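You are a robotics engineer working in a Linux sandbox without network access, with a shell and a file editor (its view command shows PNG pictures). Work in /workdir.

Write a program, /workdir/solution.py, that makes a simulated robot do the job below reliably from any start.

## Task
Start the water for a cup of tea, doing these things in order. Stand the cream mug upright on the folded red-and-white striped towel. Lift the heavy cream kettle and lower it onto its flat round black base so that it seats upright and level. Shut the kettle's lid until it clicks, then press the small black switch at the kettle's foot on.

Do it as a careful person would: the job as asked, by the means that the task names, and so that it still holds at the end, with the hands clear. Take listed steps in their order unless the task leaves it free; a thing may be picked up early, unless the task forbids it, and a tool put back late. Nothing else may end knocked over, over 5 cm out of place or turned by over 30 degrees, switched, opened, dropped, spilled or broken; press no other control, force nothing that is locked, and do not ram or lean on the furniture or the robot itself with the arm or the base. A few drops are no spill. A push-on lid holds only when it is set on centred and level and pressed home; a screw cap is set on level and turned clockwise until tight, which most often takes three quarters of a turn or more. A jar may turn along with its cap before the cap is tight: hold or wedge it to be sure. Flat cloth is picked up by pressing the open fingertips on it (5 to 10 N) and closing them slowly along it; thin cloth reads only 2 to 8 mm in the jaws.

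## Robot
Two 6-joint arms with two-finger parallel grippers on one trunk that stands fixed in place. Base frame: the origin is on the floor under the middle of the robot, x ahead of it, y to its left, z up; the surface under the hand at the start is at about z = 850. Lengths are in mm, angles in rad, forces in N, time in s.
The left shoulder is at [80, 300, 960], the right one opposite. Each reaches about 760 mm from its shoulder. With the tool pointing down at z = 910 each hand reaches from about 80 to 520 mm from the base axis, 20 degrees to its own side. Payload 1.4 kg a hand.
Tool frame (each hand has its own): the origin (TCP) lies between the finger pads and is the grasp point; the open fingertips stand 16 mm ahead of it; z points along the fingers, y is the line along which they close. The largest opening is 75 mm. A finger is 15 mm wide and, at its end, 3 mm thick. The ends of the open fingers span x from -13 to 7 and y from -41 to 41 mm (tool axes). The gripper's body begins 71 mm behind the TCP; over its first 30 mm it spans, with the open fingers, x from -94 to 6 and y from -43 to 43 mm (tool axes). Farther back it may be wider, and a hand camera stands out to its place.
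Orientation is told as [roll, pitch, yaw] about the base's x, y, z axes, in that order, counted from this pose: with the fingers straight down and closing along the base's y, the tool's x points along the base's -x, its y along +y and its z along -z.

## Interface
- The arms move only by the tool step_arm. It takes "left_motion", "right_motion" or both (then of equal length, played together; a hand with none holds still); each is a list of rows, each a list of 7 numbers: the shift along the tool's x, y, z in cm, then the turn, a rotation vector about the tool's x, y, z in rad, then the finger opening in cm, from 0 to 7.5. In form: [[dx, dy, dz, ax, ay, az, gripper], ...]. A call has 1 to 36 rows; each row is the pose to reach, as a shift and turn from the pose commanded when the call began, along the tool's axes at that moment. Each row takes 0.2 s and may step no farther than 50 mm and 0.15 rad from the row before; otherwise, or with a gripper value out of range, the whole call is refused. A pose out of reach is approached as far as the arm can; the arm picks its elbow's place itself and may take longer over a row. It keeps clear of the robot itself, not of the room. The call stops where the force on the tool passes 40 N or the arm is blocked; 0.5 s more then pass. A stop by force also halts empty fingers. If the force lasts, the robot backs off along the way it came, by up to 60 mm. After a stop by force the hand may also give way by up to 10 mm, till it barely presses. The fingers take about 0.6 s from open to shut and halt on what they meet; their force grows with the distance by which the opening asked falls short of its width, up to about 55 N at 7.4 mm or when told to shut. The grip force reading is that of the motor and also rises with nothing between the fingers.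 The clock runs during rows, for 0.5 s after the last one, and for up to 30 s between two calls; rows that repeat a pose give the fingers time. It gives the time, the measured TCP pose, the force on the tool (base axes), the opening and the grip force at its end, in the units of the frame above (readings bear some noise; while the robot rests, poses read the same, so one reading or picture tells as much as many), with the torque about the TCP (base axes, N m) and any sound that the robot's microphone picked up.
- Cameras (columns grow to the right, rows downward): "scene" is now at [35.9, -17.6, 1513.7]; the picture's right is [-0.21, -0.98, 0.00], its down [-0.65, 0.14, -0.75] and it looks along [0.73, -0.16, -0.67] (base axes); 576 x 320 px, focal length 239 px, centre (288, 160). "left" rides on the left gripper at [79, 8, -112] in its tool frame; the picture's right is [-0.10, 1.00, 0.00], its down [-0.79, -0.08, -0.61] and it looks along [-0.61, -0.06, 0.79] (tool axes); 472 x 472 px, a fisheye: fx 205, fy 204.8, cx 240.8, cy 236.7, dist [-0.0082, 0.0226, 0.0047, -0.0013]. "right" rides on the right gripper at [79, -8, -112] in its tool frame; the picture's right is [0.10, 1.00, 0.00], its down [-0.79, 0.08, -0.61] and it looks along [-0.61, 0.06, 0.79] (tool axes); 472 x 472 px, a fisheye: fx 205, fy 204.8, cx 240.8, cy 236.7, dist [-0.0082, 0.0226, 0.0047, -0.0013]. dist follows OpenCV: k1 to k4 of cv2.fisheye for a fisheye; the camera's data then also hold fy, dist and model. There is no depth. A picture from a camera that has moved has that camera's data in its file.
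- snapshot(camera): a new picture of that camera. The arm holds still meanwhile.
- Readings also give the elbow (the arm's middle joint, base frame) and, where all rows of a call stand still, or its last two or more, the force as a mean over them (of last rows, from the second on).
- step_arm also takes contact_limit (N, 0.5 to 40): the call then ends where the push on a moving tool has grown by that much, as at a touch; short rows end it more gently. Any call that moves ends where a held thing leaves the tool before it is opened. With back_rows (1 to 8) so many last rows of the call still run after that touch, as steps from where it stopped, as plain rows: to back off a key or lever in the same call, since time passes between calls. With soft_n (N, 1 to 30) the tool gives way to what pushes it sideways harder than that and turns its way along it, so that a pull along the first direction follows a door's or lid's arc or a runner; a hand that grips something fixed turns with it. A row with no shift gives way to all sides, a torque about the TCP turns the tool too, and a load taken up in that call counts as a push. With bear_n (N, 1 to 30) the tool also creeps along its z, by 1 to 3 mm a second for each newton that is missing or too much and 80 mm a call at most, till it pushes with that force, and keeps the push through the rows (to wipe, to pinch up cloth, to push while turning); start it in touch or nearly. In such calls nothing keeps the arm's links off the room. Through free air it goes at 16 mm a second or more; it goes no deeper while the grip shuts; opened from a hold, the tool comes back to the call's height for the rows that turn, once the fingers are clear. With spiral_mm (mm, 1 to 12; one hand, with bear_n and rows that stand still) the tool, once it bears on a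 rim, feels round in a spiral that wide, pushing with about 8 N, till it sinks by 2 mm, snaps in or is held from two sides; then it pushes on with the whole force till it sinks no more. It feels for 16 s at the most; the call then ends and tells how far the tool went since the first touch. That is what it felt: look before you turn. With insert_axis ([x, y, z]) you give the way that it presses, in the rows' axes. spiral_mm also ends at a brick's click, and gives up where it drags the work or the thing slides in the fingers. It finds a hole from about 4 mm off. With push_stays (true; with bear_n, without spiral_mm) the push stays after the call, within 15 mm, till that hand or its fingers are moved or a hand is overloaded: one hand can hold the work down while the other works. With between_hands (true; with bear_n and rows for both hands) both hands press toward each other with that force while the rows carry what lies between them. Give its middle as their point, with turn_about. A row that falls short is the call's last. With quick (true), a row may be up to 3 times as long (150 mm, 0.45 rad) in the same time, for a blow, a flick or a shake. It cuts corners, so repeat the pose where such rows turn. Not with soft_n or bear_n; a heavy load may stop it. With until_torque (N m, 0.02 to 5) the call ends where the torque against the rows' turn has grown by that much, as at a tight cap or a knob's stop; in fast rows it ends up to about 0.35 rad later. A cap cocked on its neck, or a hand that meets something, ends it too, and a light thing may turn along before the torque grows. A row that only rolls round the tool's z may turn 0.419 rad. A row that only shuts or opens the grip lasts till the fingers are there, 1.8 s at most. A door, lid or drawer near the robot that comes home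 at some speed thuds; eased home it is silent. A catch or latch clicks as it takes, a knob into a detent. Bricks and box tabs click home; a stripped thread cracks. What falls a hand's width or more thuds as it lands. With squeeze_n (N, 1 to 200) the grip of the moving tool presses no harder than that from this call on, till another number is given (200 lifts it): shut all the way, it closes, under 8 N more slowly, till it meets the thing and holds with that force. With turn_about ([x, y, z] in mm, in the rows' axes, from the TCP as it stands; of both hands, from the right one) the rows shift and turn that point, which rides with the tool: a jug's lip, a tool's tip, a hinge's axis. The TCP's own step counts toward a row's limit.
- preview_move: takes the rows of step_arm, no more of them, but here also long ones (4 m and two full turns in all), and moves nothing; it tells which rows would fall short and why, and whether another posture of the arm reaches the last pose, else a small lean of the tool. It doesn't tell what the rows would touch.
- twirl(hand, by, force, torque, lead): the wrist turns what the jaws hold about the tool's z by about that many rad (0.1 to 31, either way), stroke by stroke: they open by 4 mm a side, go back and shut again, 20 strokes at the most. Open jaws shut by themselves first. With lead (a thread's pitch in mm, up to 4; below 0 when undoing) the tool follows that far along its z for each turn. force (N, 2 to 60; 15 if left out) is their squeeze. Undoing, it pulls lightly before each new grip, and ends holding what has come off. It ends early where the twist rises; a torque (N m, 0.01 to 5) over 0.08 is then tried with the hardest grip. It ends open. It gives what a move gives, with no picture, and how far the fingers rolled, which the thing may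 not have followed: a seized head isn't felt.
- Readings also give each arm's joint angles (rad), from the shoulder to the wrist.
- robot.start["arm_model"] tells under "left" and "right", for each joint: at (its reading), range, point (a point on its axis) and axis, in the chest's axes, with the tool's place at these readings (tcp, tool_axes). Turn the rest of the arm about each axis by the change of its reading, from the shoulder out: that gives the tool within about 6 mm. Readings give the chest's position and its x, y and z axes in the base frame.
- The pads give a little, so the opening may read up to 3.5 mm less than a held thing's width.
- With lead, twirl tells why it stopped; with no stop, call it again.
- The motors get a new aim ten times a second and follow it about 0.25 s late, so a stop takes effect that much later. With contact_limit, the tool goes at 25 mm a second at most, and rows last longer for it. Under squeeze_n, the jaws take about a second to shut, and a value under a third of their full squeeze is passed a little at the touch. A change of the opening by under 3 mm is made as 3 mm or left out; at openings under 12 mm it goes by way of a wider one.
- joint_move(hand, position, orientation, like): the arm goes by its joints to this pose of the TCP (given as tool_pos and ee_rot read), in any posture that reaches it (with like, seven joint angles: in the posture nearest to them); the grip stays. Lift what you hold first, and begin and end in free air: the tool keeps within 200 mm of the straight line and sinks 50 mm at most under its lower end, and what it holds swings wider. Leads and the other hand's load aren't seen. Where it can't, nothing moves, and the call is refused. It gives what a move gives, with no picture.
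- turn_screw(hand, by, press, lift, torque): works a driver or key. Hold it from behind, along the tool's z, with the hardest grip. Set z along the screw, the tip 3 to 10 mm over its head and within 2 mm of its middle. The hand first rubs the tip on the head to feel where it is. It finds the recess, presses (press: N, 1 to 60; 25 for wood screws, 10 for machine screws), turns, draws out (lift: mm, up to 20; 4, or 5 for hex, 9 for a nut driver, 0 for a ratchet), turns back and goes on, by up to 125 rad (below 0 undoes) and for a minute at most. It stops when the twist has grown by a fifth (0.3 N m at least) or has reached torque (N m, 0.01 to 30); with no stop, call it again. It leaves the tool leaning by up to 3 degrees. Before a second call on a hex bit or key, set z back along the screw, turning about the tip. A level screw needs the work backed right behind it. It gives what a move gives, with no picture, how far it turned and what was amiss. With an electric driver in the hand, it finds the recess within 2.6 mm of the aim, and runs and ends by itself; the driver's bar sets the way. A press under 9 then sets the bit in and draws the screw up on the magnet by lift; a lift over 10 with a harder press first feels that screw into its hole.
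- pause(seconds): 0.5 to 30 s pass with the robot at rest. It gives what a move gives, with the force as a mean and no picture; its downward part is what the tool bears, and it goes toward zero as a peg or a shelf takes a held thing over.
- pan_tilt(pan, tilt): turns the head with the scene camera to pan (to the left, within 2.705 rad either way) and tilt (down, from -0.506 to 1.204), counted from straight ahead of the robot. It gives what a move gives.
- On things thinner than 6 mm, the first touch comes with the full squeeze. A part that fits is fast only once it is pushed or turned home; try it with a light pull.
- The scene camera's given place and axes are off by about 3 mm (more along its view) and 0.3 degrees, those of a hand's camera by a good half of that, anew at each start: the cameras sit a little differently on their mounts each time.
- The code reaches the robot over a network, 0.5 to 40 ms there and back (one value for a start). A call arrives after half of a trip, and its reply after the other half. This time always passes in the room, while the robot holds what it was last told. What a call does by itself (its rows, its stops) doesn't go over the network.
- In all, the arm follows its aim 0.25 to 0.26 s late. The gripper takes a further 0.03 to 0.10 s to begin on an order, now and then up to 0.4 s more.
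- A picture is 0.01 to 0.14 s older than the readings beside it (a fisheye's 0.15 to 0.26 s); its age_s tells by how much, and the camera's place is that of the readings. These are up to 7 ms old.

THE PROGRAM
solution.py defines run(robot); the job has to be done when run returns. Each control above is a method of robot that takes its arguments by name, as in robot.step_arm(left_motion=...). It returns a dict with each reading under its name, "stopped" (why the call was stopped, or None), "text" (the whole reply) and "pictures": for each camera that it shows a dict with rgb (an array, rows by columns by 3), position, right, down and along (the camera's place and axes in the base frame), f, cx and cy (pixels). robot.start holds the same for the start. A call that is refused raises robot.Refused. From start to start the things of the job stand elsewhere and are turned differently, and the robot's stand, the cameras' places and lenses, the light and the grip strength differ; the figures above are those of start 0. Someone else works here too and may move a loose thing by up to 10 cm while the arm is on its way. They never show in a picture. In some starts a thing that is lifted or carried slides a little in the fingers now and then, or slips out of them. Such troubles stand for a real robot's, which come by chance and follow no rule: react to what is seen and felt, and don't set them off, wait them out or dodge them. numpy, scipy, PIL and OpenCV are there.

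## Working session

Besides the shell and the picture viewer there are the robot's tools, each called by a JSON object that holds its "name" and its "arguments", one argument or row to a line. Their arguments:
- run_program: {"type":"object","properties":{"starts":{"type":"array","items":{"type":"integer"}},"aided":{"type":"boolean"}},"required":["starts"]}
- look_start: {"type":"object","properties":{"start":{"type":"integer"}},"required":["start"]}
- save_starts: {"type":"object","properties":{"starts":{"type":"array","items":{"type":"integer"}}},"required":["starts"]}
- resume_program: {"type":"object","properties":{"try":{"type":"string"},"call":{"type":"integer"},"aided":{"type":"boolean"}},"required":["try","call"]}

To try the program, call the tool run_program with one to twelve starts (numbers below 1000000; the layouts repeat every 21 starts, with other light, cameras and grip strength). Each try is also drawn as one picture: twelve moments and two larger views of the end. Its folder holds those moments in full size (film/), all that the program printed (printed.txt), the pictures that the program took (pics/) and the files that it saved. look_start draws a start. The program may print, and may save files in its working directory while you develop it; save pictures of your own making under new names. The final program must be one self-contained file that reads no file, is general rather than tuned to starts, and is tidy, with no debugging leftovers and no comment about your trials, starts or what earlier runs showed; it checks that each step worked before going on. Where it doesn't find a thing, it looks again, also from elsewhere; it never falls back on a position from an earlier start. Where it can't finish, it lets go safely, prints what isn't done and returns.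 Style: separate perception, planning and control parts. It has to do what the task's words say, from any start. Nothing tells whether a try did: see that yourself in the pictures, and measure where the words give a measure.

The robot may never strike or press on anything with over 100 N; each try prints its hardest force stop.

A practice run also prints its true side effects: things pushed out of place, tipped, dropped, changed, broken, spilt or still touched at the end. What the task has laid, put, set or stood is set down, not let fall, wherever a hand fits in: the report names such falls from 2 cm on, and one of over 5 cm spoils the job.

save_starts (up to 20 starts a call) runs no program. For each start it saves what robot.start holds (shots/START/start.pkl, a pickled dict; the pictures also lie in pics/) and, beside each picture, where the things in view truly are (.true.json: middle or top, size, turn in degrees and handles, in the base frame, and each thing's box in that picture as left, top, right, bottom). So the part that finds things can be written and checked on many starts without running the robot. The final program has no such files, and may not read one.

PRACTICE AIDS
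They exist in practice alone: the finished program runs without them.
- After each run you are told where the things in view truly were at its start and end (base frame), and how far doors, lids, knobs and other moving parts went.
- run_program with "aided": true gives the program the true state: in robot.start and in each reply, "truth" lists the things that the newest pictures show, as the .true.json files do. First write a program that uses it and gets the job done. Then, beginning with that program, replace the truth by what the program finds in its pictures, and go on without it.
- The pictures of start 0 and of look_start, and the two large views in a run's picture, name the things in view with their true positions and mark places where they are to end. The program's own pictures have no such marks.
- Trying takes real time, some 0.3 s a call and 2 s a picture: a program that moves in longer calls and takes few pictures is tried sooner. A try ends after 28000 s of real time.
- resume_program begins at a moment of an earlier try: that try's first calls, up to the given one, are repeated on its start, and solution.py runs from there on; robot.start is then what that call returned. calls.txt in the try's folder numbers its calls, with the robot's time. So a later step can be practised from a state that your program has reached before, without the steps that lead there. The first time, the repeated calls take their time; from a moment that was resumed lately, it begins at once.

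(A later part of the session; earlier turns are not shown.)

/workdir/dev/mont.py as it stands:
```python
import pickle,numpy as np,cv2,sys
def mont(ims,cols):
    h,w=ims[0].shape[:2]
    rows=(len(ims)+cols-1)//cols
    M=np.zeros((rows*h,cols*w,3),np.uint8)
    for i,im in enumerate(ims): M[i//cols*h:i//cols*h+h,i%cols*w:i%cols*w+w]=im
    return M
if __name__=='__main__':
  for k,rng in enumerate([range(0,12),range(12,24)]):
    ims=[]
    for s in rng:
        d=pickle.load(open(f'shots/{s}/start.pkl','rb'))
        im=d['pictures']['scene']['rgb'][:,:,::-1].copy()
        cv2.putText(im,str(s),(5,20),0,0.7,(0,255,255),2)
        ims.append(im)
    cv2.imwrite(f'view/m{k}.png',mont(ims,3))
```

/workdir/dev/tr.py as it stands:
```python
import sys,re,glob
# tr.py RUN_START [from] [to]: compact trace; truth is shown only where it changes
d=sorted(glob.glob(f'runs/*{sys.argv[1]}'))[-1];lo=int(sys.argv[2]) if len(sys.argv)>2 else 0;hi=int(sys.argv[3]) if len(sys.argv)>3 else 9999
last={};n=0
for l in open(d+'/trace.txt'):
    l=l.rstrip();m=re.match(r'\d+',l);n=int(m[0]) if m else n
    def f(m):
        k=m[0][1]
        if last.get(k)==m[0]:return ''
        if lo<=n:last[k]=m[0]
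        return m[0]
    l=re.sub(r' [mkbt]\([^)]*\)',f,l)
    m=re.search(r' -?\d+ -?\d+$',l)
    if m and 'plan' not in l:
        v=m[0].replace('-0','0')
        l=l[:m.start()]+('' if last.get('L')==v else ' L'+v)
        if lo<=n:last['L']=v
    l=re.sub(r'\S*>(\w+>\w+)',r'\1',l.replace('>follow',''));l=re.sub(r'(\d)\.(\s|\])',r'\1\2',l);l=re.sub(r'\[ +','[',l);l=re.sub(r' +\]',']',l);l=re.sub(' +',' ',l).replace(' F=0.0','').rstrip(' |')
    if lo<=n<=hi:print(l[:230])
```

{"name": "run_program", "arguments": {
  "starts": [0,3,4,6,12],
  "aided": true
}}

```text
start 0: the program ran to its end; ended at 416 s after 255 calls; force stops 0; side effects: none; picture: runs/038_start0/film.png
truly, at the start (base frame, mm): mug middle [463.0, -151.0, 897.0], turned 106.0 degrees; folded tea towel middle [487.0, 132.0, 858.0], turned -137.0 degrees; kettle middle [669.0, -136.0, 948.0], turned -85.0 degrees; kettle base top [712.0, -389.0, 867.0], turned -175.0 degrees; kettle lid middle [672.0, -157.0, 1106.0], turned to 81.9 degrees (shut 0.0, open 82.0); kettle switch middle [575.0, -167.0, 872.0], turned to -0.0 degrees (shut 0.0, open 14.0); tasting bowl middle [467.0, 381.0, 878.0], turned 5.0 degrees; tasting bowl middle [456.0, 521.0, 878.0], turned 5.0 degrees; wooden spoon middle [540.0, -518.0, 858.0], turned -85.0 degrees; tasting counter fifth bay top drawer middle [547.0, 214.0, 706.0], slid to -0.0 (shut 0.0, open 336.0); kettle base middle [712.0, -389.0, 861.0], turned 95.0 degrees; tasting bowl middle [444.0, 660.0, 878.0], turned 5.0 degrees; tasting counter sixth door middle [460.0, -388.0, 461.0], turned to 0.0 degrees (shut 0.0, open 92.0); rice cooker heat dial middle [755.0, 322.0, 902.0], turned to 210.0 degrees (shut 210.0, open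 0.0)
truly, at the end (base frame, mm): mug middle [464.0, 131.0, 914.0], turned 124.0 degrees; folded tea towel middle [487.0, 132.0, 858.0], turned -137.0 degrees; kettle middle [701.0, -420.0, 964.0], turned -105.0 degrees; kettle lid middle [709.0, -393.0, 1065.0], turned to -0.0 degrees (shut 0.0, open 82.0); kettle switch middle [602.0, -417.0, 879.0], turned to 14.0 degrees (shut 0.0, open 14.0); tasting bowl middle [456.0, 521.0, 878.0], turned 5.0 degrees; tasting bowl middle [467.0, 381.0, 878.0], turned 5.0 degrees; tasting bowl middle [444.0, 660.0, 878.0], turned 5.0 degrees; wooden spoon middle [540.0, -518.0, 858.0], turned -85.0 degrees
truly, parts that move: kettle lid turns from 0 (shut) to 82 (open) degrees: 81.9 at the start, -0 to 82 on the way, -0 at the end; kettle switch turns from 0 (shut) to 14 (open) degrees: -0 at the start, -0 to 14 on the way, 14 at the end; tasting counter fifth bay top drawer slides from 0 (shut) to 336 (open) mm: -0 at the start, -0 to -0 on the way, -0 at the end; tasting counter sixth door turns from 0 (shut) to 92 (open) degrees: 0 at the start, 0 to 0 on the way, 0 at the end; rice cooker heat dial turns from 210 (shut) to 0 (open) degrees: 210 at the start, 210 to 210 on the way, 210 at the end; blender speed dial turns from 0 (shut) to 120 (open) degrees: 0 at the start, 0 to 0 on the way, 0 at the end
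Done: the mug stands on the towel; the kettle sits on its base; the lid is shut; the switch is on.
cpu 34s

start 3: the program ran to its end; ended at 499 s after 295 calls; force stops 1, the hardest at 40 N; side effects: none; picture: runs/038_start3/film.png
truly, at the start (base frame, mm): mug middle [461.0, -155.0, 897.0], turned -117.0 degrees; folded tea towel middle [622.0, 268.0, 858.0], turned 53.0 degrees; kettle middle [677.0, 8.0, 948.0], turned -176.0 degrees; kettle base top [682.0, -352.0, 867.0], turned -108.0 degrees; kettle lid middle [656.0, 6.0, 1106.0], turned to 81.9 degrees (shut 0.0, open 82.0); kettle switch middle [648.0, 103.0, 872.0], turned to -0.0 degrees (shut 0.0, open 14.0); tasting bowl middle [573.0, 510.0, 878.0], turned -6.0 degrees; kettle base middle [682.0, -352.0, 861.0], turned 162.0 degrees; wooden spoon middle [468.0, -572.0, 858.0], turned -96.0 degrees; tasting counter fifth bay top drawer middle [605.0, 147.0, 706.0], slid to -0.0 (shut 0.0, open 336.0); tasting bowl middle [587.0, 649.0, 878.0], turned -6.0 degrees; rice cooker heat dial middle [829.0, 217.0, 902.0], turned to 210.0 degrees (shut 210.0, open 0.0); tasting counter sixth door middle [413.0, -430.0, 461.0], turned to 0.0 degrees (shut 0.0, open 92.0)
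truly, at the end (base frame, mm): mug middle [612.0, 253.0, 914.0], turned -88.0 degrees; folded tea towel middle [622.0, 268.0, 858.0], turned 53.0 degrees; kettle middle [675.0, -383.0, 964.0], turned -104.0 degrees; kettle lid middle [682.0, -356.0, 1065.0], turned to -0.0 degrees (shut 0.0, open 82.0); kettle switch middle [577.0, -383.0, 879.0], turned to 14.0 degrees (shut 0.0, open 14.0); wooden spoon middle [468.0, -572.0, 858.0], turned -96.0 degrees; tasting bowl middle [573.0, 510.0, 878.0], turned -6.0 degrees; tasting bowl middle [587.0, 649.0, 878.0], turned -6.0 degrees
truly, parts that move: kettle lid turns from 0 (shut) to 82 (open) degrees: 81.9 at the start, -0 to 82 on the way, -0 at the end; kettle switch turns from 0 (shut) to 14 (open) degrees: -0 at the start, -0 to 14 on the way, 14 at the end; tasting counter fifth bay top drawer slides from 0 (shut) to 336 (open) mm: -0 at the start, -0 to -0 on the way, -0 at the end; rice cooker heat dial turns from 210 (shut) to 0 (open) degrees: 210 at the start, 210 to 210 on the way, 210 at the end; tasting counter sixth door turns from 0 (shut) to 92 (open) degrees: 0 at the start, 0 to 0 on the way, 0 at the end; blender speed dial turns from 0 (shut) to 120 (open) degrees: 0 at the start, 0 to 0 on the way, 0 at the end
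Done: the mug stands on the towel; the kettle sits on its base; the lid is shut; the switch is on.
cpu 42s

start 4: the program ran to its end; ended at 344 s after 172 calls; force stops 0; side effects: none; picture: runs/038_start4/film.png
truly, at the start (base frame, mm): mug middle [453.0, 159.0, 897.0], turned 81.0 degrees; folded tea towel middle [518.0, 453.0, 858.0], turned -75.0 degrees; kettle middle [647.0, 175.0, 948.0], turned -83.0 degrees; kettle base top [664.0, -83.0, 867.0], turned 104.0 degrees; kettle lid middle [650.0, 153.0, 1106.0], turned to 81.9 degrees (shut 0.0, open 82.0); kettle switch middle [554.0, 139.0, 872.0], turned to -0.0 degrees (shut 0.0, open 14.0); tasting counter fifth bay top drawer middle [538.0, 294.0, 706.0], slid to -0.0 (shut 0.0, open 336.0); wooden spoon middle [560.0, -438.0, 858.0], turned -83.0 degrees; kettle base middle [664.0, -83.0, 861.0], turned 14.0 degrees; tasting bowl middle [424.0, 683.0, 878.0], turned 7.0 degrees; tasting counter fifth bay middle drawer middle [531.0, 293.0, 501.0], slid to 0.0 (shut 0.0, open 336.0); tasting counter sixth door middle [475.0, -311.0, 461.0], turned to 0.0 degrees (shut 0.0, open 92.0)
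truly, at the end (base frame, mm): mug middle [514.0, 453.0, 914.0], turned 114.0 degrees; folded tea towel middle [518.0, 453.0, 858.0], turned -75.0 degrees; kettle middle [639.0, 39.0, 966.0], turned -45.0 degrees; kettle base top [664.0, -84.0, 867.0], turned 104.0 degrees; kettle lid middle [615.0, 79.0, 1063.0], turned to 2.9 degrees (shut 0.0, open 82.0); kettle switch middle [591.0, -59.0, 905.0], turned to 0.0 degrees (shut 0.0, open 14.0); tasting bowl middle [424.0, 683.0, 878.0], turned 7.0 degrees; wooden spoon middle [560.0, -438.0, 858.0], turned -83.0 degrees
truly, parts that move: kettle lid turns from 0 (shut) to 82 (open) degrees: 81.9 at the start, 2.9 to 82 on the way, 2.9 at the end; kettle switch turns from 0 (shut) to 14 (open) degrees: -0 at the start, -0 to -0 on the way, 0 at the end; tasting counter fifth bay top drawer slides from 0 (shut) to 336 (open) mm: -0 at the start, -0 to -0 on the way, -0 at the end; tasting counter fifth bay middle drawer slides from 0 (shut) to 336 (open) mm: 0 at the start, 0 to 0 on the way, 0 at the end; tasting counter sixth door turns from 0 (shut) to 92 (open) degrees: 0 at the start, 0 to 0 on the way, 0 at the end; rice cooker heat dial turns from 210 (shut) to 0 (open) degrees: 210 at the start, 210 to 210 on the way, 210 at the end; blender speed dial turns from 0 (shut) to 120 (open) degrees: 0 at the start, 0 to 0 on the way, 0 at the end
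Trouble before the kettle sits on its base: the pictures don't show the kettle in the hand.
Trouble before the kettle sits on its base: the right arm was stopped: stopped in row 9 (right hand): the held thing left the tool; the commanded pose is now the measured one.
Trouble before the kettle sits on its base: the left hand's camera doesn't show the kettle where it was.
Trouble before the kettle sits on its base: the left hand's camera doesn't show the kettle where it was.
Trouble before the kettle sits on its base: the left hand's camera doesn't show the kettle where it was.
Trouble before the kettle sits on its base: the left hand's camera doesn't show the kettle where it was.
Trouble before the kettle sits on its base: the left hand's camera doesn't show the kettle where it was.
Not done: the kettle sits on its base; the lid is shut; the switch is on.
cpu 38s

start 6: the program ran to its end; ended at 220 s after 135 calls; force stops 0; side effects: none; picture: runs/038_start6/film.png
truly, at the start (base frame, mm): mug middle [449.0, -142.0, 897.0], turned -80.0 degrees; folded tea towel middle [486.0, 157.0, 858.0], turned -166.0 degrees; kettle middle [631.0, -100.0, 948.0], turned -89.0 degrees; kettle base top [634.0, -412.0, 867.0], turned 174.0 degrees; kettle lid middle [632.0, -121.0, 1106.0], turned to 81.9 degrees (shut 0.0, open 82.0); kettle switch middle [535.0, -125.0, 872.0], turned to -0.0 degrees (shut 0.0, open 14.0); tasting bowl middle [465.0, 430.0, 878.0], turned 1.0 degrees; tasting counter fifth bay top drawer middle [534.0, 201.0, 706.0], slid to -0.0 (shut 0.0, open 336.0); wooden spoon middle [476.0, -529.0, 858.0], turned -89.0 degrees; kettle base middle [634.0, -412.0, 861.0], turned 84.0 degrees; tasting bowl middle [463.0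, 570.0, 878.0], turned 1.0 degrees; rice cooker heat dial middle [749.0, 294.0, 902.0], turned to 210.0 degrees (shut 210.0, open 0.0); tasting counter fifth bay middle drawer middle [527.0, 201.0, 501.0], slid to 0.0 (shut 0.0, open 336.0); tasting counter sixth door middle [405.0, -394.0, 461.0], turned to 0.0 degrees (shut 0.0, open 92.0)
truly, at the end (base frame, mm): mug middle [489.0, 135.0, 914.0], turned -43.0 degrees; folded tea towel middle [486.0, 157.0, 858.0], turned -166.0 degrees; kettle middle [625.0, -440.0, 964.0], turned -118.0 degrees; kettle lid middle [639.0, -416.0, 1065.0], turned to -0.0 degrees (shut 0.0, open 82.0); kettle switch middle [530.0, -416.0, 879.0], turned to 14.0 degrees (shut 0.0, open 14.0); tasting bowl middle [463.0, 570.0, 878.0], turned 1.0 degrees; tasting bowl middle [465.0, 430.0, 878.0], turned 1.0 degrees; wooden spoon middle [476.0, -529.0, 858.0], turned -89.0 degrees; tasting bowl middle [462.0, 710.0, 878.0], turned 1.0 degrees; kettle base middle [635.0, -412.0, 861.0], turned 84.0 degrees; tasting bowl middle [460.0, 850.0, 878.0], turned 1.0 degrees
truly, parts that move: kettle lid turns from 0 (shut) to 82 (open) degrees: 81.9 at the start, -0 to 81.9 on the way, -0 at the end; kettle switch turns from 0 (shut) to 14 (open) degrees: -0 at the start, -0 to 14 on the way, 14 at the end; tasting counter fifth bay top drawer slides from 0 (shut) to 336 (open) mm: -0 at the start, -0 to -0 on the way, -0 at the end; rice cooker heat dial turns from 210 (shut) to 0 (open) degrees: 210 at the start, 210 to 210 on the way, 210 at the end; tasting counter fifth bay middle drawer slides from 0 (shut) to 336 (open) mm: 0 at the start, 0 to 0 on the way, 0 at the end; tasting counter sixth door turns from 0 (shut) to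 92 (open) degrees: 0 at the start, 0 to 0 on the way, 0 at the end; blender speed dial turns from 0 (shut) to 120 (open) degrees: 0 at the start, 0 to 0 on the way, 0 at the end
Done: the mug stands on the towel; the kettle sits on its base; the lid is shut; the switch is on.
cpu 20s

start 12: the program ran to its end; ended at 692 s after 410 calls; force stops 0; side effects: none; picture: runs/038_start12/film.png
truly, at the start (base frame, mm): mug middle [496.0, -180.0, 897.0], turned 108.0 degrees; folded tea towel middle [601.0, 135.0, 858.0], turned -125.0 degrees; kettle middle [678.0, -114.0, 948.0], turned -106.0 degrees; kettle lid middle [673.0, -135.0, 1106.0], turned to 81.9 degrees (shut 0.0, open 82.0); kettle switch middle [579.0, -111.0, 872.0], turned to -0.0 degrees (shut 0.0, open 14.0); tasting bowl middle [469.0, 410.0, 878.0], turned 0.0 degrees; tasting counter fifth bay top drawer middle [535.0, 209.0, 706.0], slid to -0.0 (shut 0.0, open 336.0); wooden spoon middle [469.0, -520.0, 858.0], turned -90.0 degrees; tasting bowl middle [469.0, 550.0, 878.0], turned 0.0 degrees; kettle base middle [649.0, -434.0, 861.0], turned -76.0 degrees; rice cooker heat dial middle [752.0, 300.0, 902.0], turned to 210.0 degrees (shut 210.0, open 0.0); tasting bowl middle [469.0, 690.0, 878.0], turned 0.0 degrees; tasting counter fifth bay middle drawer middle [528.0, 209.0, 501.0], slid to 0.0 (shut 0.0, open 336.0); tasting counter sixth door middle [400.0, -384.0, 461.0], turned to 0.0 degrees (shut 0.0, open 92.0)
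truly, at the end (base frame, mm): mug middle [582.0, 149.0, 914.0], turned 128.0 degrees; folded tea towel middle [601.0, 135.0, 858.0], turned -125.0 degrees; kettle middle [642.0, -465.0, 964.0], turned -104.0 degrees; kettle lid middle [649.0, -437.0, 1065.0], turned to -0.0 degrees (shut 0.0, open 82.0); kettle switch middle [544.0, -465.0, 879.0], turned to 14.0 degrees (shut 0.0, open 14.0); tasting bowl middle [469.0, 550.0, 878.0], turned 0.0 degrees; wooden spoon middle [469.0, -520.0, 858.0], turned -90.0 degrees; tasting bowl middle [469.0, 410.0, 878.0], turned 0.0 degrees; tasting bowl middle [469.0, 690.0, 878.0], turned 0.0 degrees; tasting bowl middle [469.0, 830.0, 878.0], turned 0.0 degrees; kettle base middle [649.0, -434.0, 861.0], turned -76.0 degrees
truly, parts that move: kettle lid turns from 0 (shut) to 82 (open) degrees: 81.9 at the start, -0 to 82 on the way, -0 at the end; kettle switch turns from 0 (shut) to 14 (open) degrees: -0 at the start, -0 to 14 on the way, 14 at the end; tasting counter fifth bay top drawer slides from 0 (shut) to 336 (open) mm: -0 at the start, -0 to -0 on the way, -0 at the end; rice cooker heat dial turns from 210 (shut) to 0 (open) degrees: 210 at the start, 210 to 210 on the way, 210 at the end; tasting counter fifth bay middle drawer slides from 0 (shut) to 336 (open) mm: 0 at the start, 0 to 0 on the way, 0 at the end; tasting counter sixth door turns from 0 (shut) to 92 (open) degrees: 0 at the start, 0 to 0 on the way, 0 at the end; blender speed dial turns from 0 (shut) to 120 (open) degrees: 0 at the start, 0 to 0 on the way, 0 at the end
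Trouble before the mug stands on the towel: the mug has slid in the fingers.
Trouble before the mug stands on the towel: the left arm was stopped: stopped in row 8 (left hand): the held thing left the tool; the commanded pose is now the measured one.
Trouble before the kettle sits on its base: the right hand's camera doesn't show the kettle where it was.
Trouble before the kettle sits on its base: the pictures don't show the kettle in the hand.
Done: the mug stands on the towel; the kettle sits on its base; the lid is shut; the switch is on.
cpu 57s
```

```bash
cd /workdir && for s in 0 3 6 12; do echo == $s; python3 dev/tr.py 038_start$s | grep -E "##|survey|plan" | sed -E 's/towel\([^)]*\) //; s/mug\([^)]*\) //' | cut -c1-200; done; grep -c . runs/038_start0/trace.txt
```

```text
== 0
6 survey base(723,-385,850 y0 t0.0) kettle(675,-98,850 y-85 t0.0) b62/62 k154/161 m63/65
 plan mug right lift tilt 45 phi 90 goal [478 124 867] 123 burden [0.41, 0.61]
45 survey base(723,-385,850 y0 t0.0) kettle(675,-98,850 y-85 t0.0) b62/62 k157/161 m63/67
 plan kettle right lift tilt 70 phi -88 goal [723 -385 867] -105 burden [0.91, 0.96]
 ## offset L 70 234
96 survey base(723,-384,850 y0 t0.0) kettle(691,-448,867 y-106 t0.0) b41/41 k148/161 m64/67
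 plan kettle right lift tilt 76 phi -88 goal [723 -384 867] -105 burden [0.93, 0.95]
 ## offset L 45 80
137 survey base(723,-386,850 y0 t0.0) kettle(732,-352,867 y-107 t0.0) b34/34 k123/161 m63/67
 plan kettle right lift tilt 82 phi -88 goal [723 -386 867] -105 burden [0.94, 0.94]
 ## offset L 25 49
186 survey base(722,-385,850 y0 t0.0) kettle(738,-370,867 y-106 t0.0) b37/38 k129/161 m61/67
 plan kettle right lift tilt 82 phi -88 goal [722 -385 867] -105 burden [0.96, 0.94]
221 survey base(723,-385,850 y0 t0.0) kettle(720,-384,867 y-105 t0.0) b38/44 k145/161 m63/67
235 survey base(723,-385,850 y0 t0.0) kettle(719,-384,867 y-105 t0.0) b38/44 k142/161 m63/67
255 survey base(723,-385,850 y0 t0.0) kettle(719,-384,867 y-105 t0.0) b40/44 k142/161 m62/67
## Done: the mug stands on the towel; the kettle sits on its base; the lid is shut; the switch is on.
== 3
6 survey base(682,-349,850 y0 t0.0) kettle(710,12,850 y-177 t0.0) b62/62 k151/153 m63/67
 plan mug left lift tilt 45 phi -90 goal [614 256 867] -89 burden [0.62, 0.56]
50 survey base(682,-349,850 y0 t0.0) kettle(710,12,850 y-176 t0.0) b62/62 k152/153 m28/68
 plan kettle right slide tilt 76 phi -30 goal [605 -168 850] -96 burden [1.01, 0.79]
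77 survey base(682,-349,850 y0 t0.0) kettle(606,-168,850 y-95 t0.0) b37/38 k136/161 m28/68
 plan kettle right lift tilt 70 phi -88 goal [682 -349 867] -105 burden [0.74, 0.87]
 ## offset L 100 248
124 survey base(682,-349,850 y0 t0.0) kettle(646,-441,869 y-121 t16.2) b46/48 k152/161 m29/68
 plan kettle right lift tilt 70 phi -88 goal [682 -349 867] -105 burden [0.82, 0.87]
 ## offset L 45 183
166 survey base(682,-349,850 y0 t0.0) kettle(651,-353,867 y-104 t0.0) b29/31 k115/161 m29/68
 plan kettle right lift tilt 70 phi -88 goal [682 -349 867] -105 burden [0.82, 0.87]
 ## offset L 135 108
212 survey base(681,-349,850 y0 t0.0) kettle(642,-225,865 y-90 t12.3) b36/37 k151/161 m30/68
 plan kettle right lift tilt 70 phi -88 goal [681 -349 867] -105 burden [0.78, 0.87]
256 survey base(682,-349,850 y0 t0.0) kettle(681,-348,867 y-104 t0.0) b40/44 k152/161 m30/68
271 survey base(682,-349,850 y0 t0.0) kettle(681,-348,867 y-104 t0.0) b39/44 k150/161 m29/68
295 survey base(683,-349,850 y0 t0.0) kettle(681,-348,867 y-103 t0.0) b41/44 k150/161 m52/68
## Done: the mug stands on the towel; the kettle sits on its base; the lid is shut; the switch is on.
== 6
6 survey base(636,-415,850 y0 t0.0) kettle(631,-69,850 y-90 t0.0) b62/62 k144/157 m65/67
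 plan mug left lift tilt 45 phi -150 goal [478 152 867] -52 burden [0.59, 0.41]
45 survey base(635,-415,850 y0 t0.0) kettle(631,-70,850 y-89 t0.0) b62/62 k155/161 m65/67
 plan kettle right lift tilt 70 phi -78 goal [635 -415 867] -120 burden [0.84, 0.79]
 ## offset L 12 3
99 survey base(636,-415,850 y0 t0.0) kettle(641,-415,867 y-118 t0.0) b38/43 k145/161 m63/67
114 survey base(636,-415,850 y0 t0.0) kettle(641,-414,867 y-118 t0.0) b38/43 k148/161 m63/67
135 survey base(636,-415,850 y0 t0.0) kettle(641,-414,867 y-118 t0.0) b38/43 k147/161 m63/67
## Done: the mug stands on the towel; the kettle sits on its base; the lid is shut; the switch is on.
== 12
6 survey base(655,-441,850 y0 t0.0) kettle(696,-87,850 y-106 t0.0) b62/62 k159/160 m62/65
 plan mug right lift tilt 35 phi 90 goal [445 -125 850] 109 burden [0.48, 0.42]
36 survey base(655,-441,850 y0 t0.0) kettle(696,-87,850 y-106 t0.0) b62/62 k159/160 m63/65
 plan mug left lift tilt 45 phi 15 goal [602 132 867] 141 burden [0.58, 0.57]
## Trouble before the mug stands on the towel: the mug has slid in the fingers.
64 survey base(655,-441,850 y0 t0.0) kettle(696,-87,850 y-106 t0.0) b62/62 k159/160 m65/66
 plan mug left lift tilt 45 phi 30 goal [606 136 867] 122 burden [0.56, 0.58]
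## Trouble before the mug stands on the towel: the left arm was stopped: stopped in row 8 (left hand): the held thing left the tool; the commanded pose is now the measured one.
82 survey base(655,-441,850 y0 t0.0) kettle(696,-87,850 y-106 t0.0) b62/62 k155/160 m65/67
 plan mug left lift tilt 45 phi 30 goal [602 132 867] 131 burden [0.55, 0.58]
119 survey base(655,-441,850 y0 t0.0) kettle(696,-87,850 y-106 t0.0) b62/62 k159/160 m61/68
 plan kettle right slide tilt 70 phi -70 goal [653 -169 850] -86 burden [0.91, 0.87]
145 survey base(655,-441,850 y0 t0.0) kettle(651,-180,850 y-84 t0.0) b62/62 k154/161 m61/68
 plan kettle right lift tilt 70 phi -88 goal [655 -441 867] -105 burden [0.85, 0.87]
 ## offset L 25 204
194 survey base(655,-439,850 y0 t0.0) kettle(638,-446,867 y-105 t0.0) b36/38 k121/161 m61/68
 plan kettle right lift tilt 76 phi -88 goal [655 -439 867] -105 burden [0.84, 0.86]
 ## offset L 70 134
243 survey base(654,-443,850 y0 t0.0) kettle(608,-392,867 y-105 t0.0) b12/13 k151/161 m61/68
 plan kettle right lift tilt 70 phi -88 goal [654 -443 867] -105 burden [0.76, 0.87]
 ## offset L 100 118
293 survey base(654,-443,850 y0 t0.0) kettle(597,-348,867 y-103 t0.0) b18/21 k38/161 m61/68
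 plan kettle right lift tilt 70 phi -88 goal [654 -443 867] -105 burden [0.72, 0.87]
## Trouble before the kettle sits on its base: the right hand's camera doesn't show the kettle where it was.
300 survey base(654,-442,850 y0 t0.0) kettle(597,-351,866 y-86 t14.1) b22/24 k134/158 m61/68
 plan kettle right lift tilt 70 phi -88 goal [654 -442 867] -105 burden [0.72, 0.87]
## Trouble before the kettle sits on its base: the pictures don't show the kettle in the hand.
328 survey base(653,-442,850 y0 t0.0) kettle(595,-350,868 y-83 t15.4) b22/24 k136/158 m61/68
 plan kettle right lift tilt 70 phi -88 goal [653 -442 867] -105 burden [0.72, 0.87]
372 survey base(654,-441,850 y0 t0.0) kettle(654,-442,867 y-104 t0.0) b38/44 k154/161 m60/68
388 survey base(654,-440,850 y0 t0.0) kettle(654,-441,867 y-104 t0.0) b37/44 k155/161 m61/68
410 survey base(653,-441,850 y0 t0.0) kettle(654,-441,867 y-104 t0.0) b40/44 k152/161 m62/68
## Done: the mug stands on the towel; the kettle sits on its base; the lid is shut; the switch is on.
246
```

```bash
cd /workdir && python3 dev/tr.py 038_start4 40 175 | grep -vE "travel|settle" | cut -c1-210 | head -90
```

```text
40 58s l2 place_mug>let_go p=[527 408 947] off=[-0.7 0.5 0.9][0 0.1 -0] w=6.7 m(523,437,866 y114 t1) k(643,206,850 y-83 t0) b(664,-83) t(518,453) L 82 0
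41 60s l6 let_go>set_opening p=[527 408 947] off=[-0.9 0.4 1.2][0 0.1 -0] w=35.6 m(522,436,867 y114 t0)
42 62s l11 let_go>withdraw p=[508 405 998] off=[-0.4 0.8 0.3][0.2 0.4 0.2] w=35.6
43 65s l8 let_go>withdraw p=[446 393 1067] off=[-0.6 0 0.2][0.1 0.2 0.1] w=35.6
45 survey towel(522,440,850 y15 t0.0) base(668,-86,850 y0 t0.0) kettle(648,207,850 y-83 t0.0) mug(527,438,867 y116 t0.0) b62/62 k152/159 m62/68
 plan kettle left slide tilt 70 phi -100 goal [543 121 850] -63 burden [0.88, 0.85]
47 align left True err [-1.5 5.4 -1.6][-2.9 -1.6 0.4] kettle(647,206,850 y-83 t0.0) b61/62 k121/136
49 align left True err [-1.2 1.9 -0.3][-3 -1.6 0.1] kettle(647,207,850 y-83 t0.0) b56/62 k103/127
52 align left True err [-1.4 -0.2 -0.2][-3.3 -1.3 0.2] kettle(648,206,850 y-82 t0.0) b30/39 k36/51
54 86s l6 take_hold>set_opening p=[665 83 935] off=[0.1 -0 1.7][-2.4 0.2 1.1] w=23.0 k(645,204,850 y-80 t0)
55 inhand kettle(652,207,851 y-80 t0.9) slid [-1.4 -8.1 0.9][-0.5 -0.8 -2.6] k30/43
56 88s l5 seat_kettle>slide p=[666 84 937] off=[1 0.7 2.7][-0.8 -0.3 0.7] F=3.5 w=23.0
57 96s l36 seat_kettle>slide p=[515 158 939] off=[12 0.1 3][0.1 -1.6 3.8] F=3.5 w=22.8 k(611,238,849 y-141 t2)
58 97s l5 seat_kettle>slide p=[512 163 939] off=[8.4 5.5 3.3][0.4 -1.5 1.4] F=3.5 w=22.8 k(611,239,849 y-143 t3)
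59 99s l4 seat_kettle>slide p=[505 160 938] off=[10.2 8.3 2.4][0.6 -2 2] F=3.5 w=22.8 k(605,236,850 y-144 t2)
60 inhand kettle(612,228,858 y-143 t2.2) slid [0.4 -0.5 -0.8][-0.1 -0.1 0.3] k27/43
61 104s l22 seat_kettle>slide p=[392 73 938] off=[9.7 5 2.6][0.1 -1.3 2.2] F=3.5 w=22.8 k(490,150,849 y-143 t2)
62 105s l4 seat_kettle>slide p=[384 70 939] off=[11.4 6.9 3][0.2 -1.3 3.2] F=3.5 w=22.8 k(484,146,849 y-144 t2)
63 inhand kettle(490,139,857 y-143 t1.5) slid [0.5 0.2 -0.8][-0.1 -0.2 0.1] k31/43
64 113s l36 seat_kettle>slide p=[533 -15 937] off=[-58.8 -22.7 1.3][-0.9 0 -21] F=3.5 w=22.8 k(524,108,850 y-86 t0)
65 117s l17 seat_kettle>slide p=[588 -1 937] off=[-3 -8.7 1][-0.7 0.3 -1.4] F=3.5 w=22.8 k(541,112,850 y-67 t0)
66 118s l4 seat_kettle>slide p=[590 1 937] off=[-4.7 -15.3 1.1][-0.8 -0 -2.4] F=3.5 w=22.8 k(541,113,850 y-66 t0)
67 inhand kettle(543,116,851 y-66 t2.0) slid [1.6 1.8 -1.3][1.6 -0.1 2.1] k24/44
68 120s l6 seat_kettle>slide p=[588 -2 935] off=[-1.2 -3.3 -1.3][0.1 0 -0.5] w=22.8
69 121s l2 seat_kettle>let_go p=[588 -4 936] off=[-0.6 -1.2 0.2][0 0.1 -0] w=22.8
70 123s l6 let_go>set_opening p=[589 -4 937] off=[0.3 -1.3 1.5][-0.1 -0 -0.2] w=47.8
71 126s l15 let_go>withdraw p=[510 -29 924] off=[-1.2 0.4 -4.5][0.5 0.5 -0.3] w=47.8
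72 129s l8 let_go>withdraw p=[424 -51 972] off=[-0.5 -0.8 -1.8][0.3 0.6 -0.5] w=47.8
74 survey towel(522,440,850 y15 t0.0) base(667,-86,850 y0 t0.0) kettle(544,113,850 y-66 t0.0) mug(527,438,867 y116 t0.0) b52/52 k146/161 m59/68
 plan kettle right lift tilt 70 phi -88 goal [667 -86 867] -75 burden [0.88, 0.93]
76 align left True err [6.9 2.4 -2.1][-3.1 2.4 1] kettle(544,113,850 y-67 t0.0) b3/26 k76/96 m61/67
78 align right True err [3.3 -13.5 -20.9][-3.6 4.6 2.1] kettle(544,112,850 y-66 t0.0) b61/62 k120/134 m33/62
80 align right True err [4.5 -12.6 -21.7][-3.9 4.6 2.1] kettle(544,112,850 y-66 t0.0) b55/62 k84/103 m29/37
84 align right True err [5.2 -13.6 -21.8][-3.9 4.6 2.6] kettle(546,112,850 y-62 t0.0) b29/41 k53/64 m0/3
86 160s r6 take_hold>set_opening p=[613 5 936] off=[1.1 -1.3 2.4][-2.1 -1.4 0.7] w=22.1
87 inhand kettle(548,111,850 y-62 t0.3) slid [-1.8 -0.6 -0][0.3 -0.1 0.4] k46/54
88 164s r13 seat_kettle>lift p=[615 5 944] off=[1.9 -0.6 8.9][0.5 -1 -0.2] F=11.2 w=22.1 k(547,114,850 y-61 t0)
89 167s r14 seat_kettle>lift p=[616 6 965] off=[3.5 1.3 1.5][1.2 -0.8 -0.4] F=14.0 w=22.1 k(549,115,868 y-61 t1)
91 inhand kettle(550,112,877 y-63 t0.2) slid [-0.1 0.2 -0.4][0.4 0.2 -0.2] k47/53
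93 track (True, True) kettle(549,113,866 y-61 t0.8) base(666,-87,850 y0 t0.0) b9/10 k122/131 m60/68 ; b9/28 k67/84 m62/67
94 172s r13 seat_kettle>carry p=[636 -37 967] off=[1.3 -1.3 -2.5][0.5 0.2 -0.8] F=13.1 w=22.1 k(574,74,882 y-65 t1)
95 inhand kettle(576,72,883 y-65 t0.5) slid [-0.2 0.6 -0.2][0.5 0.1 -0.1] k48/54
96 175s r13 seat_kettle>carry p=[655 -81 973] off=[0.5 -0.8 0.2][0.6 0.2 -0.9] F=13.1 w=22.1 k(598,33,888 y-68 t1)
97 inhand kettle(599,31,889 y-65 t0.3) slid [0.9 -4.6 -0.1][0.8 0.4 -2.5] k42/54
98 179s r13 seat_kettle>carry p=[670 -130 974] off=[1 -2 0.9][0.4 0.1 -0.9] F=13.1 w=22.1 k(623,-9,889 y-73 t1)
99 inhand kettle(630,-10,888 y-73 t0.7) slid [2.3 -5.7 0.2][0.2 0.8 -0.7] k39/55
100 182s r13 seat_kettle>carry p=[687 -175 975] off=[0.5 -1.4 0.9][0.5 0.1 -0.7] F=13.1 w=22.1 k(643,-53,890 y-74 t1)
101 inhand kettle(649,-54,890 y-74 t0.5) slid [2 -3.7 -0][-0.1 0.8 0.3] k43/54
102 185s r11 seat_kettle>carry p=[704 -209 977] off=[0.3 -1.3 3.7][0.4 -0.2 -0.8] F=13.1 w=22.1 k(663,-85,892 y-76 t1)
103 inhand kettle(670,-87,893 y-76 t1.2) slid [1.6 -2.7 0.3][-0.6 0.3 0.9] k43/55
105 inhand kettle(669,-88,891 y-76 t1.0) slid [1.2 -2.1 0.7][-0.8 -0.1 1.1] k41/56
107 track (True, True) kettle(665,-86,895 y-76 t0.3) base(667,-86,850 y0 t0.0) b38/42 k110/134 m57/68 ; b46/46 k60/90 m54/67
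112 inhand kettle(669,-86,884 y-75 t0.9) slid [0.9 -1.2 3.6][-0.6 -0.6 1.1] k39/55
114 track (False, True) kettle(669,-86,881 y-75 t0.4) base(668,-86,850 y0 t0.0) b38/43 k112/134 m58/68 ; b42/43 k49/91 m46/67
## Trouble before the kettle sits on its base: the pictures don't show the kettle in the hand.
115 inhand kettle(669,-86,884 y-75 t0.7) slid [0.8 -1.3 3.5][-0.4 -0.5 1] k38/55
116 202s r36 stand_back>abandon p=[637 -39 972] off=[1.7 -0.8 -1.4][-0 -0.1 -0.5] F=12.6 w=21.9 k(577,67,879 y-66 t1)
117 207s r20 abandon>set_down p=[638 -37 942] off=[2.5 0.7 7][0.4 -0.9 0.2] F=12.6 w=21.9 k(577,69,850 y-65 t0)
118 210s r14 abandon>set_down p=[636 -37 933] off=[0.6 1 -2.2][-0.3 -0.2 -0.1] w=21.6
119 211s r2 abandon>let_go p=[636 -43 938] off=[-0.2 -0 -0.4][-0.1 0.1 -0] w=21.6
120 213s r6 let_go>set_opening p=[636 -43 939] off=[0.1 0.2 0.5][-0.2 -0.2 -0] w=47.6
121 216s r15 let_go>withdraw p=[570 -82 932] off=[1.1 -0.2 0.2][-0 -0.2 -0.2] w=47.6
122 218s r8 let_go>withdraw p=[488 -123 979] off=[-0.4 -0.4 1.9][0.1 -0.1 -0.2] w=47.6
125 survey towel(522,440,850 y15 t0.0) base(668,-87,850 y0 t0.0) kettle(580,68,850 y-66 t0.0) mug(528,438,867 y117 t0.0) b51/52 k144/161 m58/68
 plan kettle right lift tilt 70 phi -88 goal [668 -87 867] -75 burden [0.89, 0.93]
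127 align left True err [4.8 5.2 -1.9][-2.9 2.3 1.4] kettle(581,68,850 y-66 t0.0) b13/24 k76/93 m57/68
129 align right True err [6.7 -12.6 -22.1][-3.3 4.2 2] kettle(581,68,850 y-65 t0.0) b52/61 k115/138 m37/60
131 align right True err [6.5 -11.2 -21.6][-3.5 4 2.2] kettle(581,67,850 y-64 t0.0) b58/62 k78/104 m38/55
134 align right True err [6.4 -14.1 -20.6][-3.6 3.8 2.3] kettle(581,68,850 y-62 t0.0) b30/41 k48/63
136 250s r6 take_hold>set_opening p=[647 -39 936] off=[0.6 -1.5 2.6][-2 -1.3 0.8] w=22.1 k(579,69,850 y-60 t0)
137 inhand kettle(583,68,851 y-63 t0.6) slid [-1.9 0.3 -0.4][-0.2 -0.5 0.5] k40/54
138 253s r13 seat_kettle>lift p=[649 -37 944] off=[1.2 1.2 8.8][0.3 -0.9 0.2] F=11.2 w=22.1 k(580,69,850 y-60 t0)
139 257s r14 seat_kettle>lift p=[652 -38 963] off=[4.5 -0.7 -1][0.9 -0.5 -0.9] F=14.0 w=22.1 k(584,72,866 y-61 t1)
141 inhand kettle(587,69,879 y-62 t0.4) slid [0.3 -1.7 -0.4][0.4 0.6 -0.9] k46/54
143 track (True, True) kettle(583,69,869 y-62 t0.9) base(667,-86,850 y0 t0.0) b17/17 k123/131 m60/68 ; b15/26 k65/83 m57/68
144 261s r14 seat_kettle>carry p=[656 -58 1158] off=[-6.7 21.5 185.1][18 -21.7 4.6] F=13.3 w=0.0 stopped in row 9 (right hand): the held thing left the tool; k(617,61,843 y-45 t11) b(664,-84) L 3 0
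 lag 16.0 2 [-0.7 1.1 0.1 0.3 -0.1 -0.9] q [21 28 80 -31 7 -7] F [3.9, 1.4, 1.7] [-0.03, 0.05, 0.02]
## Trouble before the kettle sits on its base: the right arm was stopped: stopped in row 9 (right hand): the held thing left the tool; the commanded pose is now the measured one.
145 262s r2 abandon>let_go p=[658 -61 1167] off=[0.6 -1.5 -0.9][0.1 0.1 -0.1] w=0.0
146 264s r6 let_go>set_opening p=[658 -61 1169] off=[0.7 -1.3 0.3][0.1 -0.3 -0.1] w=48.3
147 270s r23 let_go>withdraw p=[626 -81 1181] off=[1.1 -2.2 -0.9][0.4 0.2 -0.1] w=48.3
148 272s r8 let_go>withdraw p=[547 -127 1226] off=[-0.8 -1.9 -1.2][0 0.3 -0.4] w=48.3
152 survey towel(522,440,850 y15 t0.0) base(668,-87,850 y-0 t0.0) kettle(583,69,869 y-62 t0.9) mug(528,438,867 y117 t0.0) b48/52 k23/161 m59/68
 plan kettle right lift tilt 82 phi -88 goal [668 -87 867] -75 burden [0.9, 0.91]
154 align left False err [4.8 5.2 -1.9][-2.9 2.3 1.4] kettle(583,69,869 y-62 t0.9) b16/25 k34/91 m56/68
## Trouble before the kettle sits on its base: the left hand's camera doesn't show the kettle where it was.
156 survey towel(522,440,850 y15 t0.0) base(668,-86,850 y-0 t0.0) kettle(583,69,869 y-62 t0.9) mug(528,439,867 y117 t0.0) b46/52 k21/161 m59/68
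 plan kettle right lift tilt 82 phi -88 goal [668 -86 867] -75 burden [0.9, 0.91]
158 align left False err [4.8 5.2 -1.9][-2.9 2.3 1.4] kettle(583,69,869 y-62 t0.9) b15/25 k34/90 m56/68
## Trouble before the kettle sits on its base: the left hand's camera doesn't show the kettle where it was.
```

```bash
cd /workdir && cat dev/v.py; python3 - <<'EOF'
import cv2,numpy as np
ims=[cv2.imread(f'runs/038_start4/fit{n}.jpg')[::-1,::-1] for n in ('107','114')]
cv2.imwrite('/tmp/a.png',np.hstack([cv2.resize(i[60:330,100:380],None,fx=3,fy=3,interpolation=cv2.INTER_CUBIC) for i in ims]))
EOF
```

```text
import sys,cv2,numpy as np,glob
sys.path.insert(0,'dev')
from mont import mont
# usage: v.py scale cols files...
sc=float(sys.argv[1]);cols=int(sys.argv[2]);ims=[]
for f in sys.argv[3:]:
    im=cv2.imread(f)
    if im.shape[0]==im.shape[1]: im=im[::-1,::-1]
    im=(255*(im/255.)**0.7).astype(np.uint8)
    im=cv2.resize(im,None,fx=sc,fy=sc,interpolation=cv2.INTER_CUBIC)
    cv2.putText(im,f.split('/')[-1][:-4],(5,15),0,0.5,(0,255,255),1)
    ims.append(im)
H=max(i.shape[0] for i in ims);W=max(i.shape[1] for i in ims)
ims=[np.pad(i,((0,H-i.shape[0]),(0,W-i.shape[1]),(0,0))) for i in ims]
cv2.imwrite('view/v.png',mont(ims,cols))
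```

View /tmp/a.png

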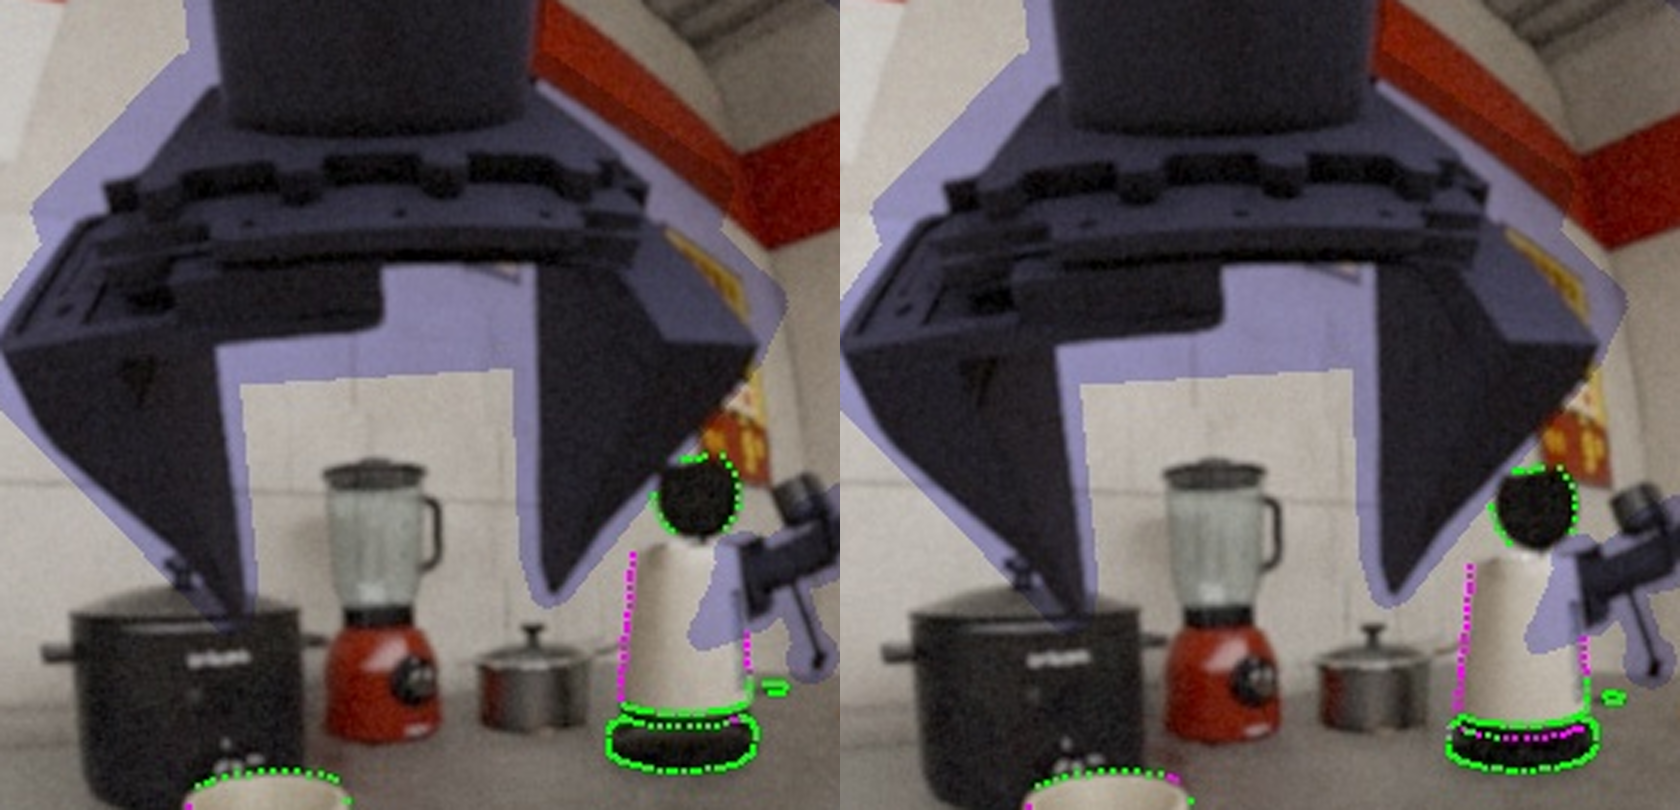

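```bash
cd /workdir && for s in 0 3 6 12; do echo == $s; grep -E "## offset|survey|track" runs/038_start$s/trace.txt | grep -A2 "## offset" | sed -E 's/towel\([^)]*\) //; s/mug\([^)]*\) //; s/ m\([^)]*\)//; s/ t\([^)]*\)//; s/ m[0-9]+\/[0-9]+//g; s/,850 y-?0 t0.0//' | grep -v '^--' | cut -c1-200; done; grep -B3 -A3 "stopped" runs/038_start3/trace.txt | cut -c1-260
```

```text
== 0
  ## offset 70 234
93   track (True, True) kettle(685,-444,872 y-105 t0.3) base(723,-385) b41/41 k146/161 ; b46/46 k110/141 | k(673,-447,873 y-106 t0) b(712,-389) 82 0
96   survey base(723,-384) kettle(691,-448,867 y-106 t0.0) b41/41 k148/161 | k(673,-447,873 y-106 t0) b(712,-389) 82 0
  ## offset 45 80
134   track (True, True) kettle(731,-343,873 y-105 t4.9) base(723,-386) b34/35 k140/161 ; b41/41 k119/159 | k(719,-357,860 y-106 t5) b(712,-389) 82 0
137   survey base(723,-386) kettle(732,-352,867 y-107 t0.0) b34/34 k123/161 | k(719,-357,860 y-106 t5) b(712,-389) 82 0
  ## offset 25 49
183   track (True, True) kettle(738,-367,868 y-106 t2.2) base(722,-385) b37/37 k135/159 ; b39/39 k120/154 | k(725,-374,861 y-106 t3) b(712,-389) 82 0
186   survey base(722,-385) kettle(738,-370,867 y-106 t0.0) b37/38 k129/161 | k(725,-374,861 y-106 t3) b(712,-389) 82 0
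== 3
  ## offset 100 248
121   track (True, True) kettle(646,-441,870 y-121 t16.1) base(682,-349) b46/48 k152/161 ; b56/58 k114/151 | k(636,-469,827 y-121 t16) b(682,-352) 82 -0
124   survey base(682,-349) kettle(646,-441,869 y-121 t16.2) b46/48 k152/161 | k(636,-469,827 y-121 t16) b(682,-352) 82 -0
  ## offset 45 183
163   track (True, True) kettle(642,-353,871 y-103 t4.1) base(683,-349) b29/31 k154/161 ; b41/41 k119/143 | k(647,-354,864 y-103 t5) b(682,-352) 82 0
166   survey base(682,-349) kettle(651,-353,867 y-104 t0.0) b29/31 k115/161 | k(647,-354,864 y-103 t5) b(682,-352) 82 0
  ## offset 135 108
209   track (True, True) kettle(643,-224,868 y-91 t12.5) base(683,-348) b16/18 k150/161 ; b18/22 k137/155 | k(631,-210,844 y-89 t12) b(682,-352) 3 -0
212   survey base(681,-349) kettle(642,-225,865 y-90 t12.3) b36/37 k151/161 | k(631,-210,844 y-89 t12) b(682,-352) 3 -0
== 6
  ## offset 12 3
96   track (True, True) kettle(642,-415,867 y-118 t0.0) base(636,-415) b38/42 k144/161 ; b42/42 k115/145 | k(640,-413,866 y-118 t0) b(635,-412) 82 0
99   survey base(636,-415) kettle(641,-415,867 y-118 t0.0) b38/43 k145/161 | k(640,-413,866 y-118 t0) b(635,-412) 82 0
== 12
  ## offset 25 204
191   track (True, True) kettle(631,-446,870 y-105 t2.9) base(655,-440) b35/37 k145/161 ; b41/41 k100/136 | k(631,-436,865 y-104 t3) b(649,-434) 82 0
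194   survey base(655,-439) kettle(638,-446,867 y-105 t0.0) b36/38 k121/161 | k(631,-436,865 y-104 t3) b(649,-434) 82 0
  ## offset 70 134
240   track (True, True) kettle(607,-390,872 y-106 t2.3) base(654,-443) b12/14 k140/161 ; b35/35 k112/141 | k(598,-380,873 y-104 t0) b(649,-434) 82 0
243   survey base(654,-443) kettle(608,-392,867 y-105 t0.0) b12/13 k151/161 | k(598,-380,873 y-104 t0) b(649,-434) 82 0
  ## offset 100 118
290   track (False, True) kettle(597,-348,855 y-103 t4.2) base(655,-442) b16/19 k85/161 ; b14/14 k56/155 | k(574,-326,841 y-85 t15) b(649,-434) 82 -0
293   survey base(654,-443) kettle(597,-348,867 y-103 t0.0) b18/21 k38/161 | k(574,-326,841 y-85 t15) b(649,-434) 82 -0
284 486s r3 switch_on>press>follow p=[ 572. -380.  902.] off=[ 4.8 -0.6  6.2][-0.4 -1.3 -0.5] F=-4.0 w=0.0 m(611,272,867 y-88 t0) k(683,-352,866 y-104 t0) b(682,-352) t(622,268) -0 1
285 487s r3 switch_on>press>follow p=[ 571. -380.  902.] off=[ 4.3 -0.5  5.9][-0.1 -1.2  0.1] F=-5.0 w=0.0 m(611,272,867 y-88 t0) k(683,-352,866 y-104 t0) b(682,-352) t(622,268) -0 1
286 488s r3 switch_on>press>follow p=[ 569. -381.  897.] off=[ 1.3 -2.   1.4][-0.3 -0.  -0.2] F=-6.0 w=0.0 m(611,272,867 y-88 t0) k(683,-352,866 y-104 t0) b(682,-352) t(622,268) -0 7
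287 489s r3 switch_on>press>follow p=[ 569. -382.  897.] off=[ 2.1 -2.5  0.9][-0.3 -0.1 -0.2] F=-7.0 w=9.9 heard: click stopped in row 1 (right hand): the force on the tool passed  m(611,272,867 y-88 t0) k(683,-352,866 y-104 t0) b(682,-352) t(622,268) -0 14
      lag 57.0 10 [ 0.1  1.4  2.5  6.4  0.5 -0.6] q [-11.  24. 105.  -0.   2.   1.] F [0.6, 0.0, 0.5] [0.01, -0.15, -0.08]
288 490s r3 switch_on>press>follow p=[ 564. -378.  898.] off=[-3.5  1.  -5.9][0.4 1.4 0.1] F=0.0 w=0.0 m(611,272,867 y-88 t0) k(683,-352,866 y-104 t0) b(682,-352) t(622,268) -0 14
289 492s r8 switch_on>withdraw>follow p=[ 564. -377.  935.] off=[-2.6  2.4 -6.1][0.3 1.6 0.1] F=0.0 w=0.0 m(611,272,867 y-88 t0) k(683,-352,866 y-104 t0) b(682,-352) t(622,268) -0 14
```

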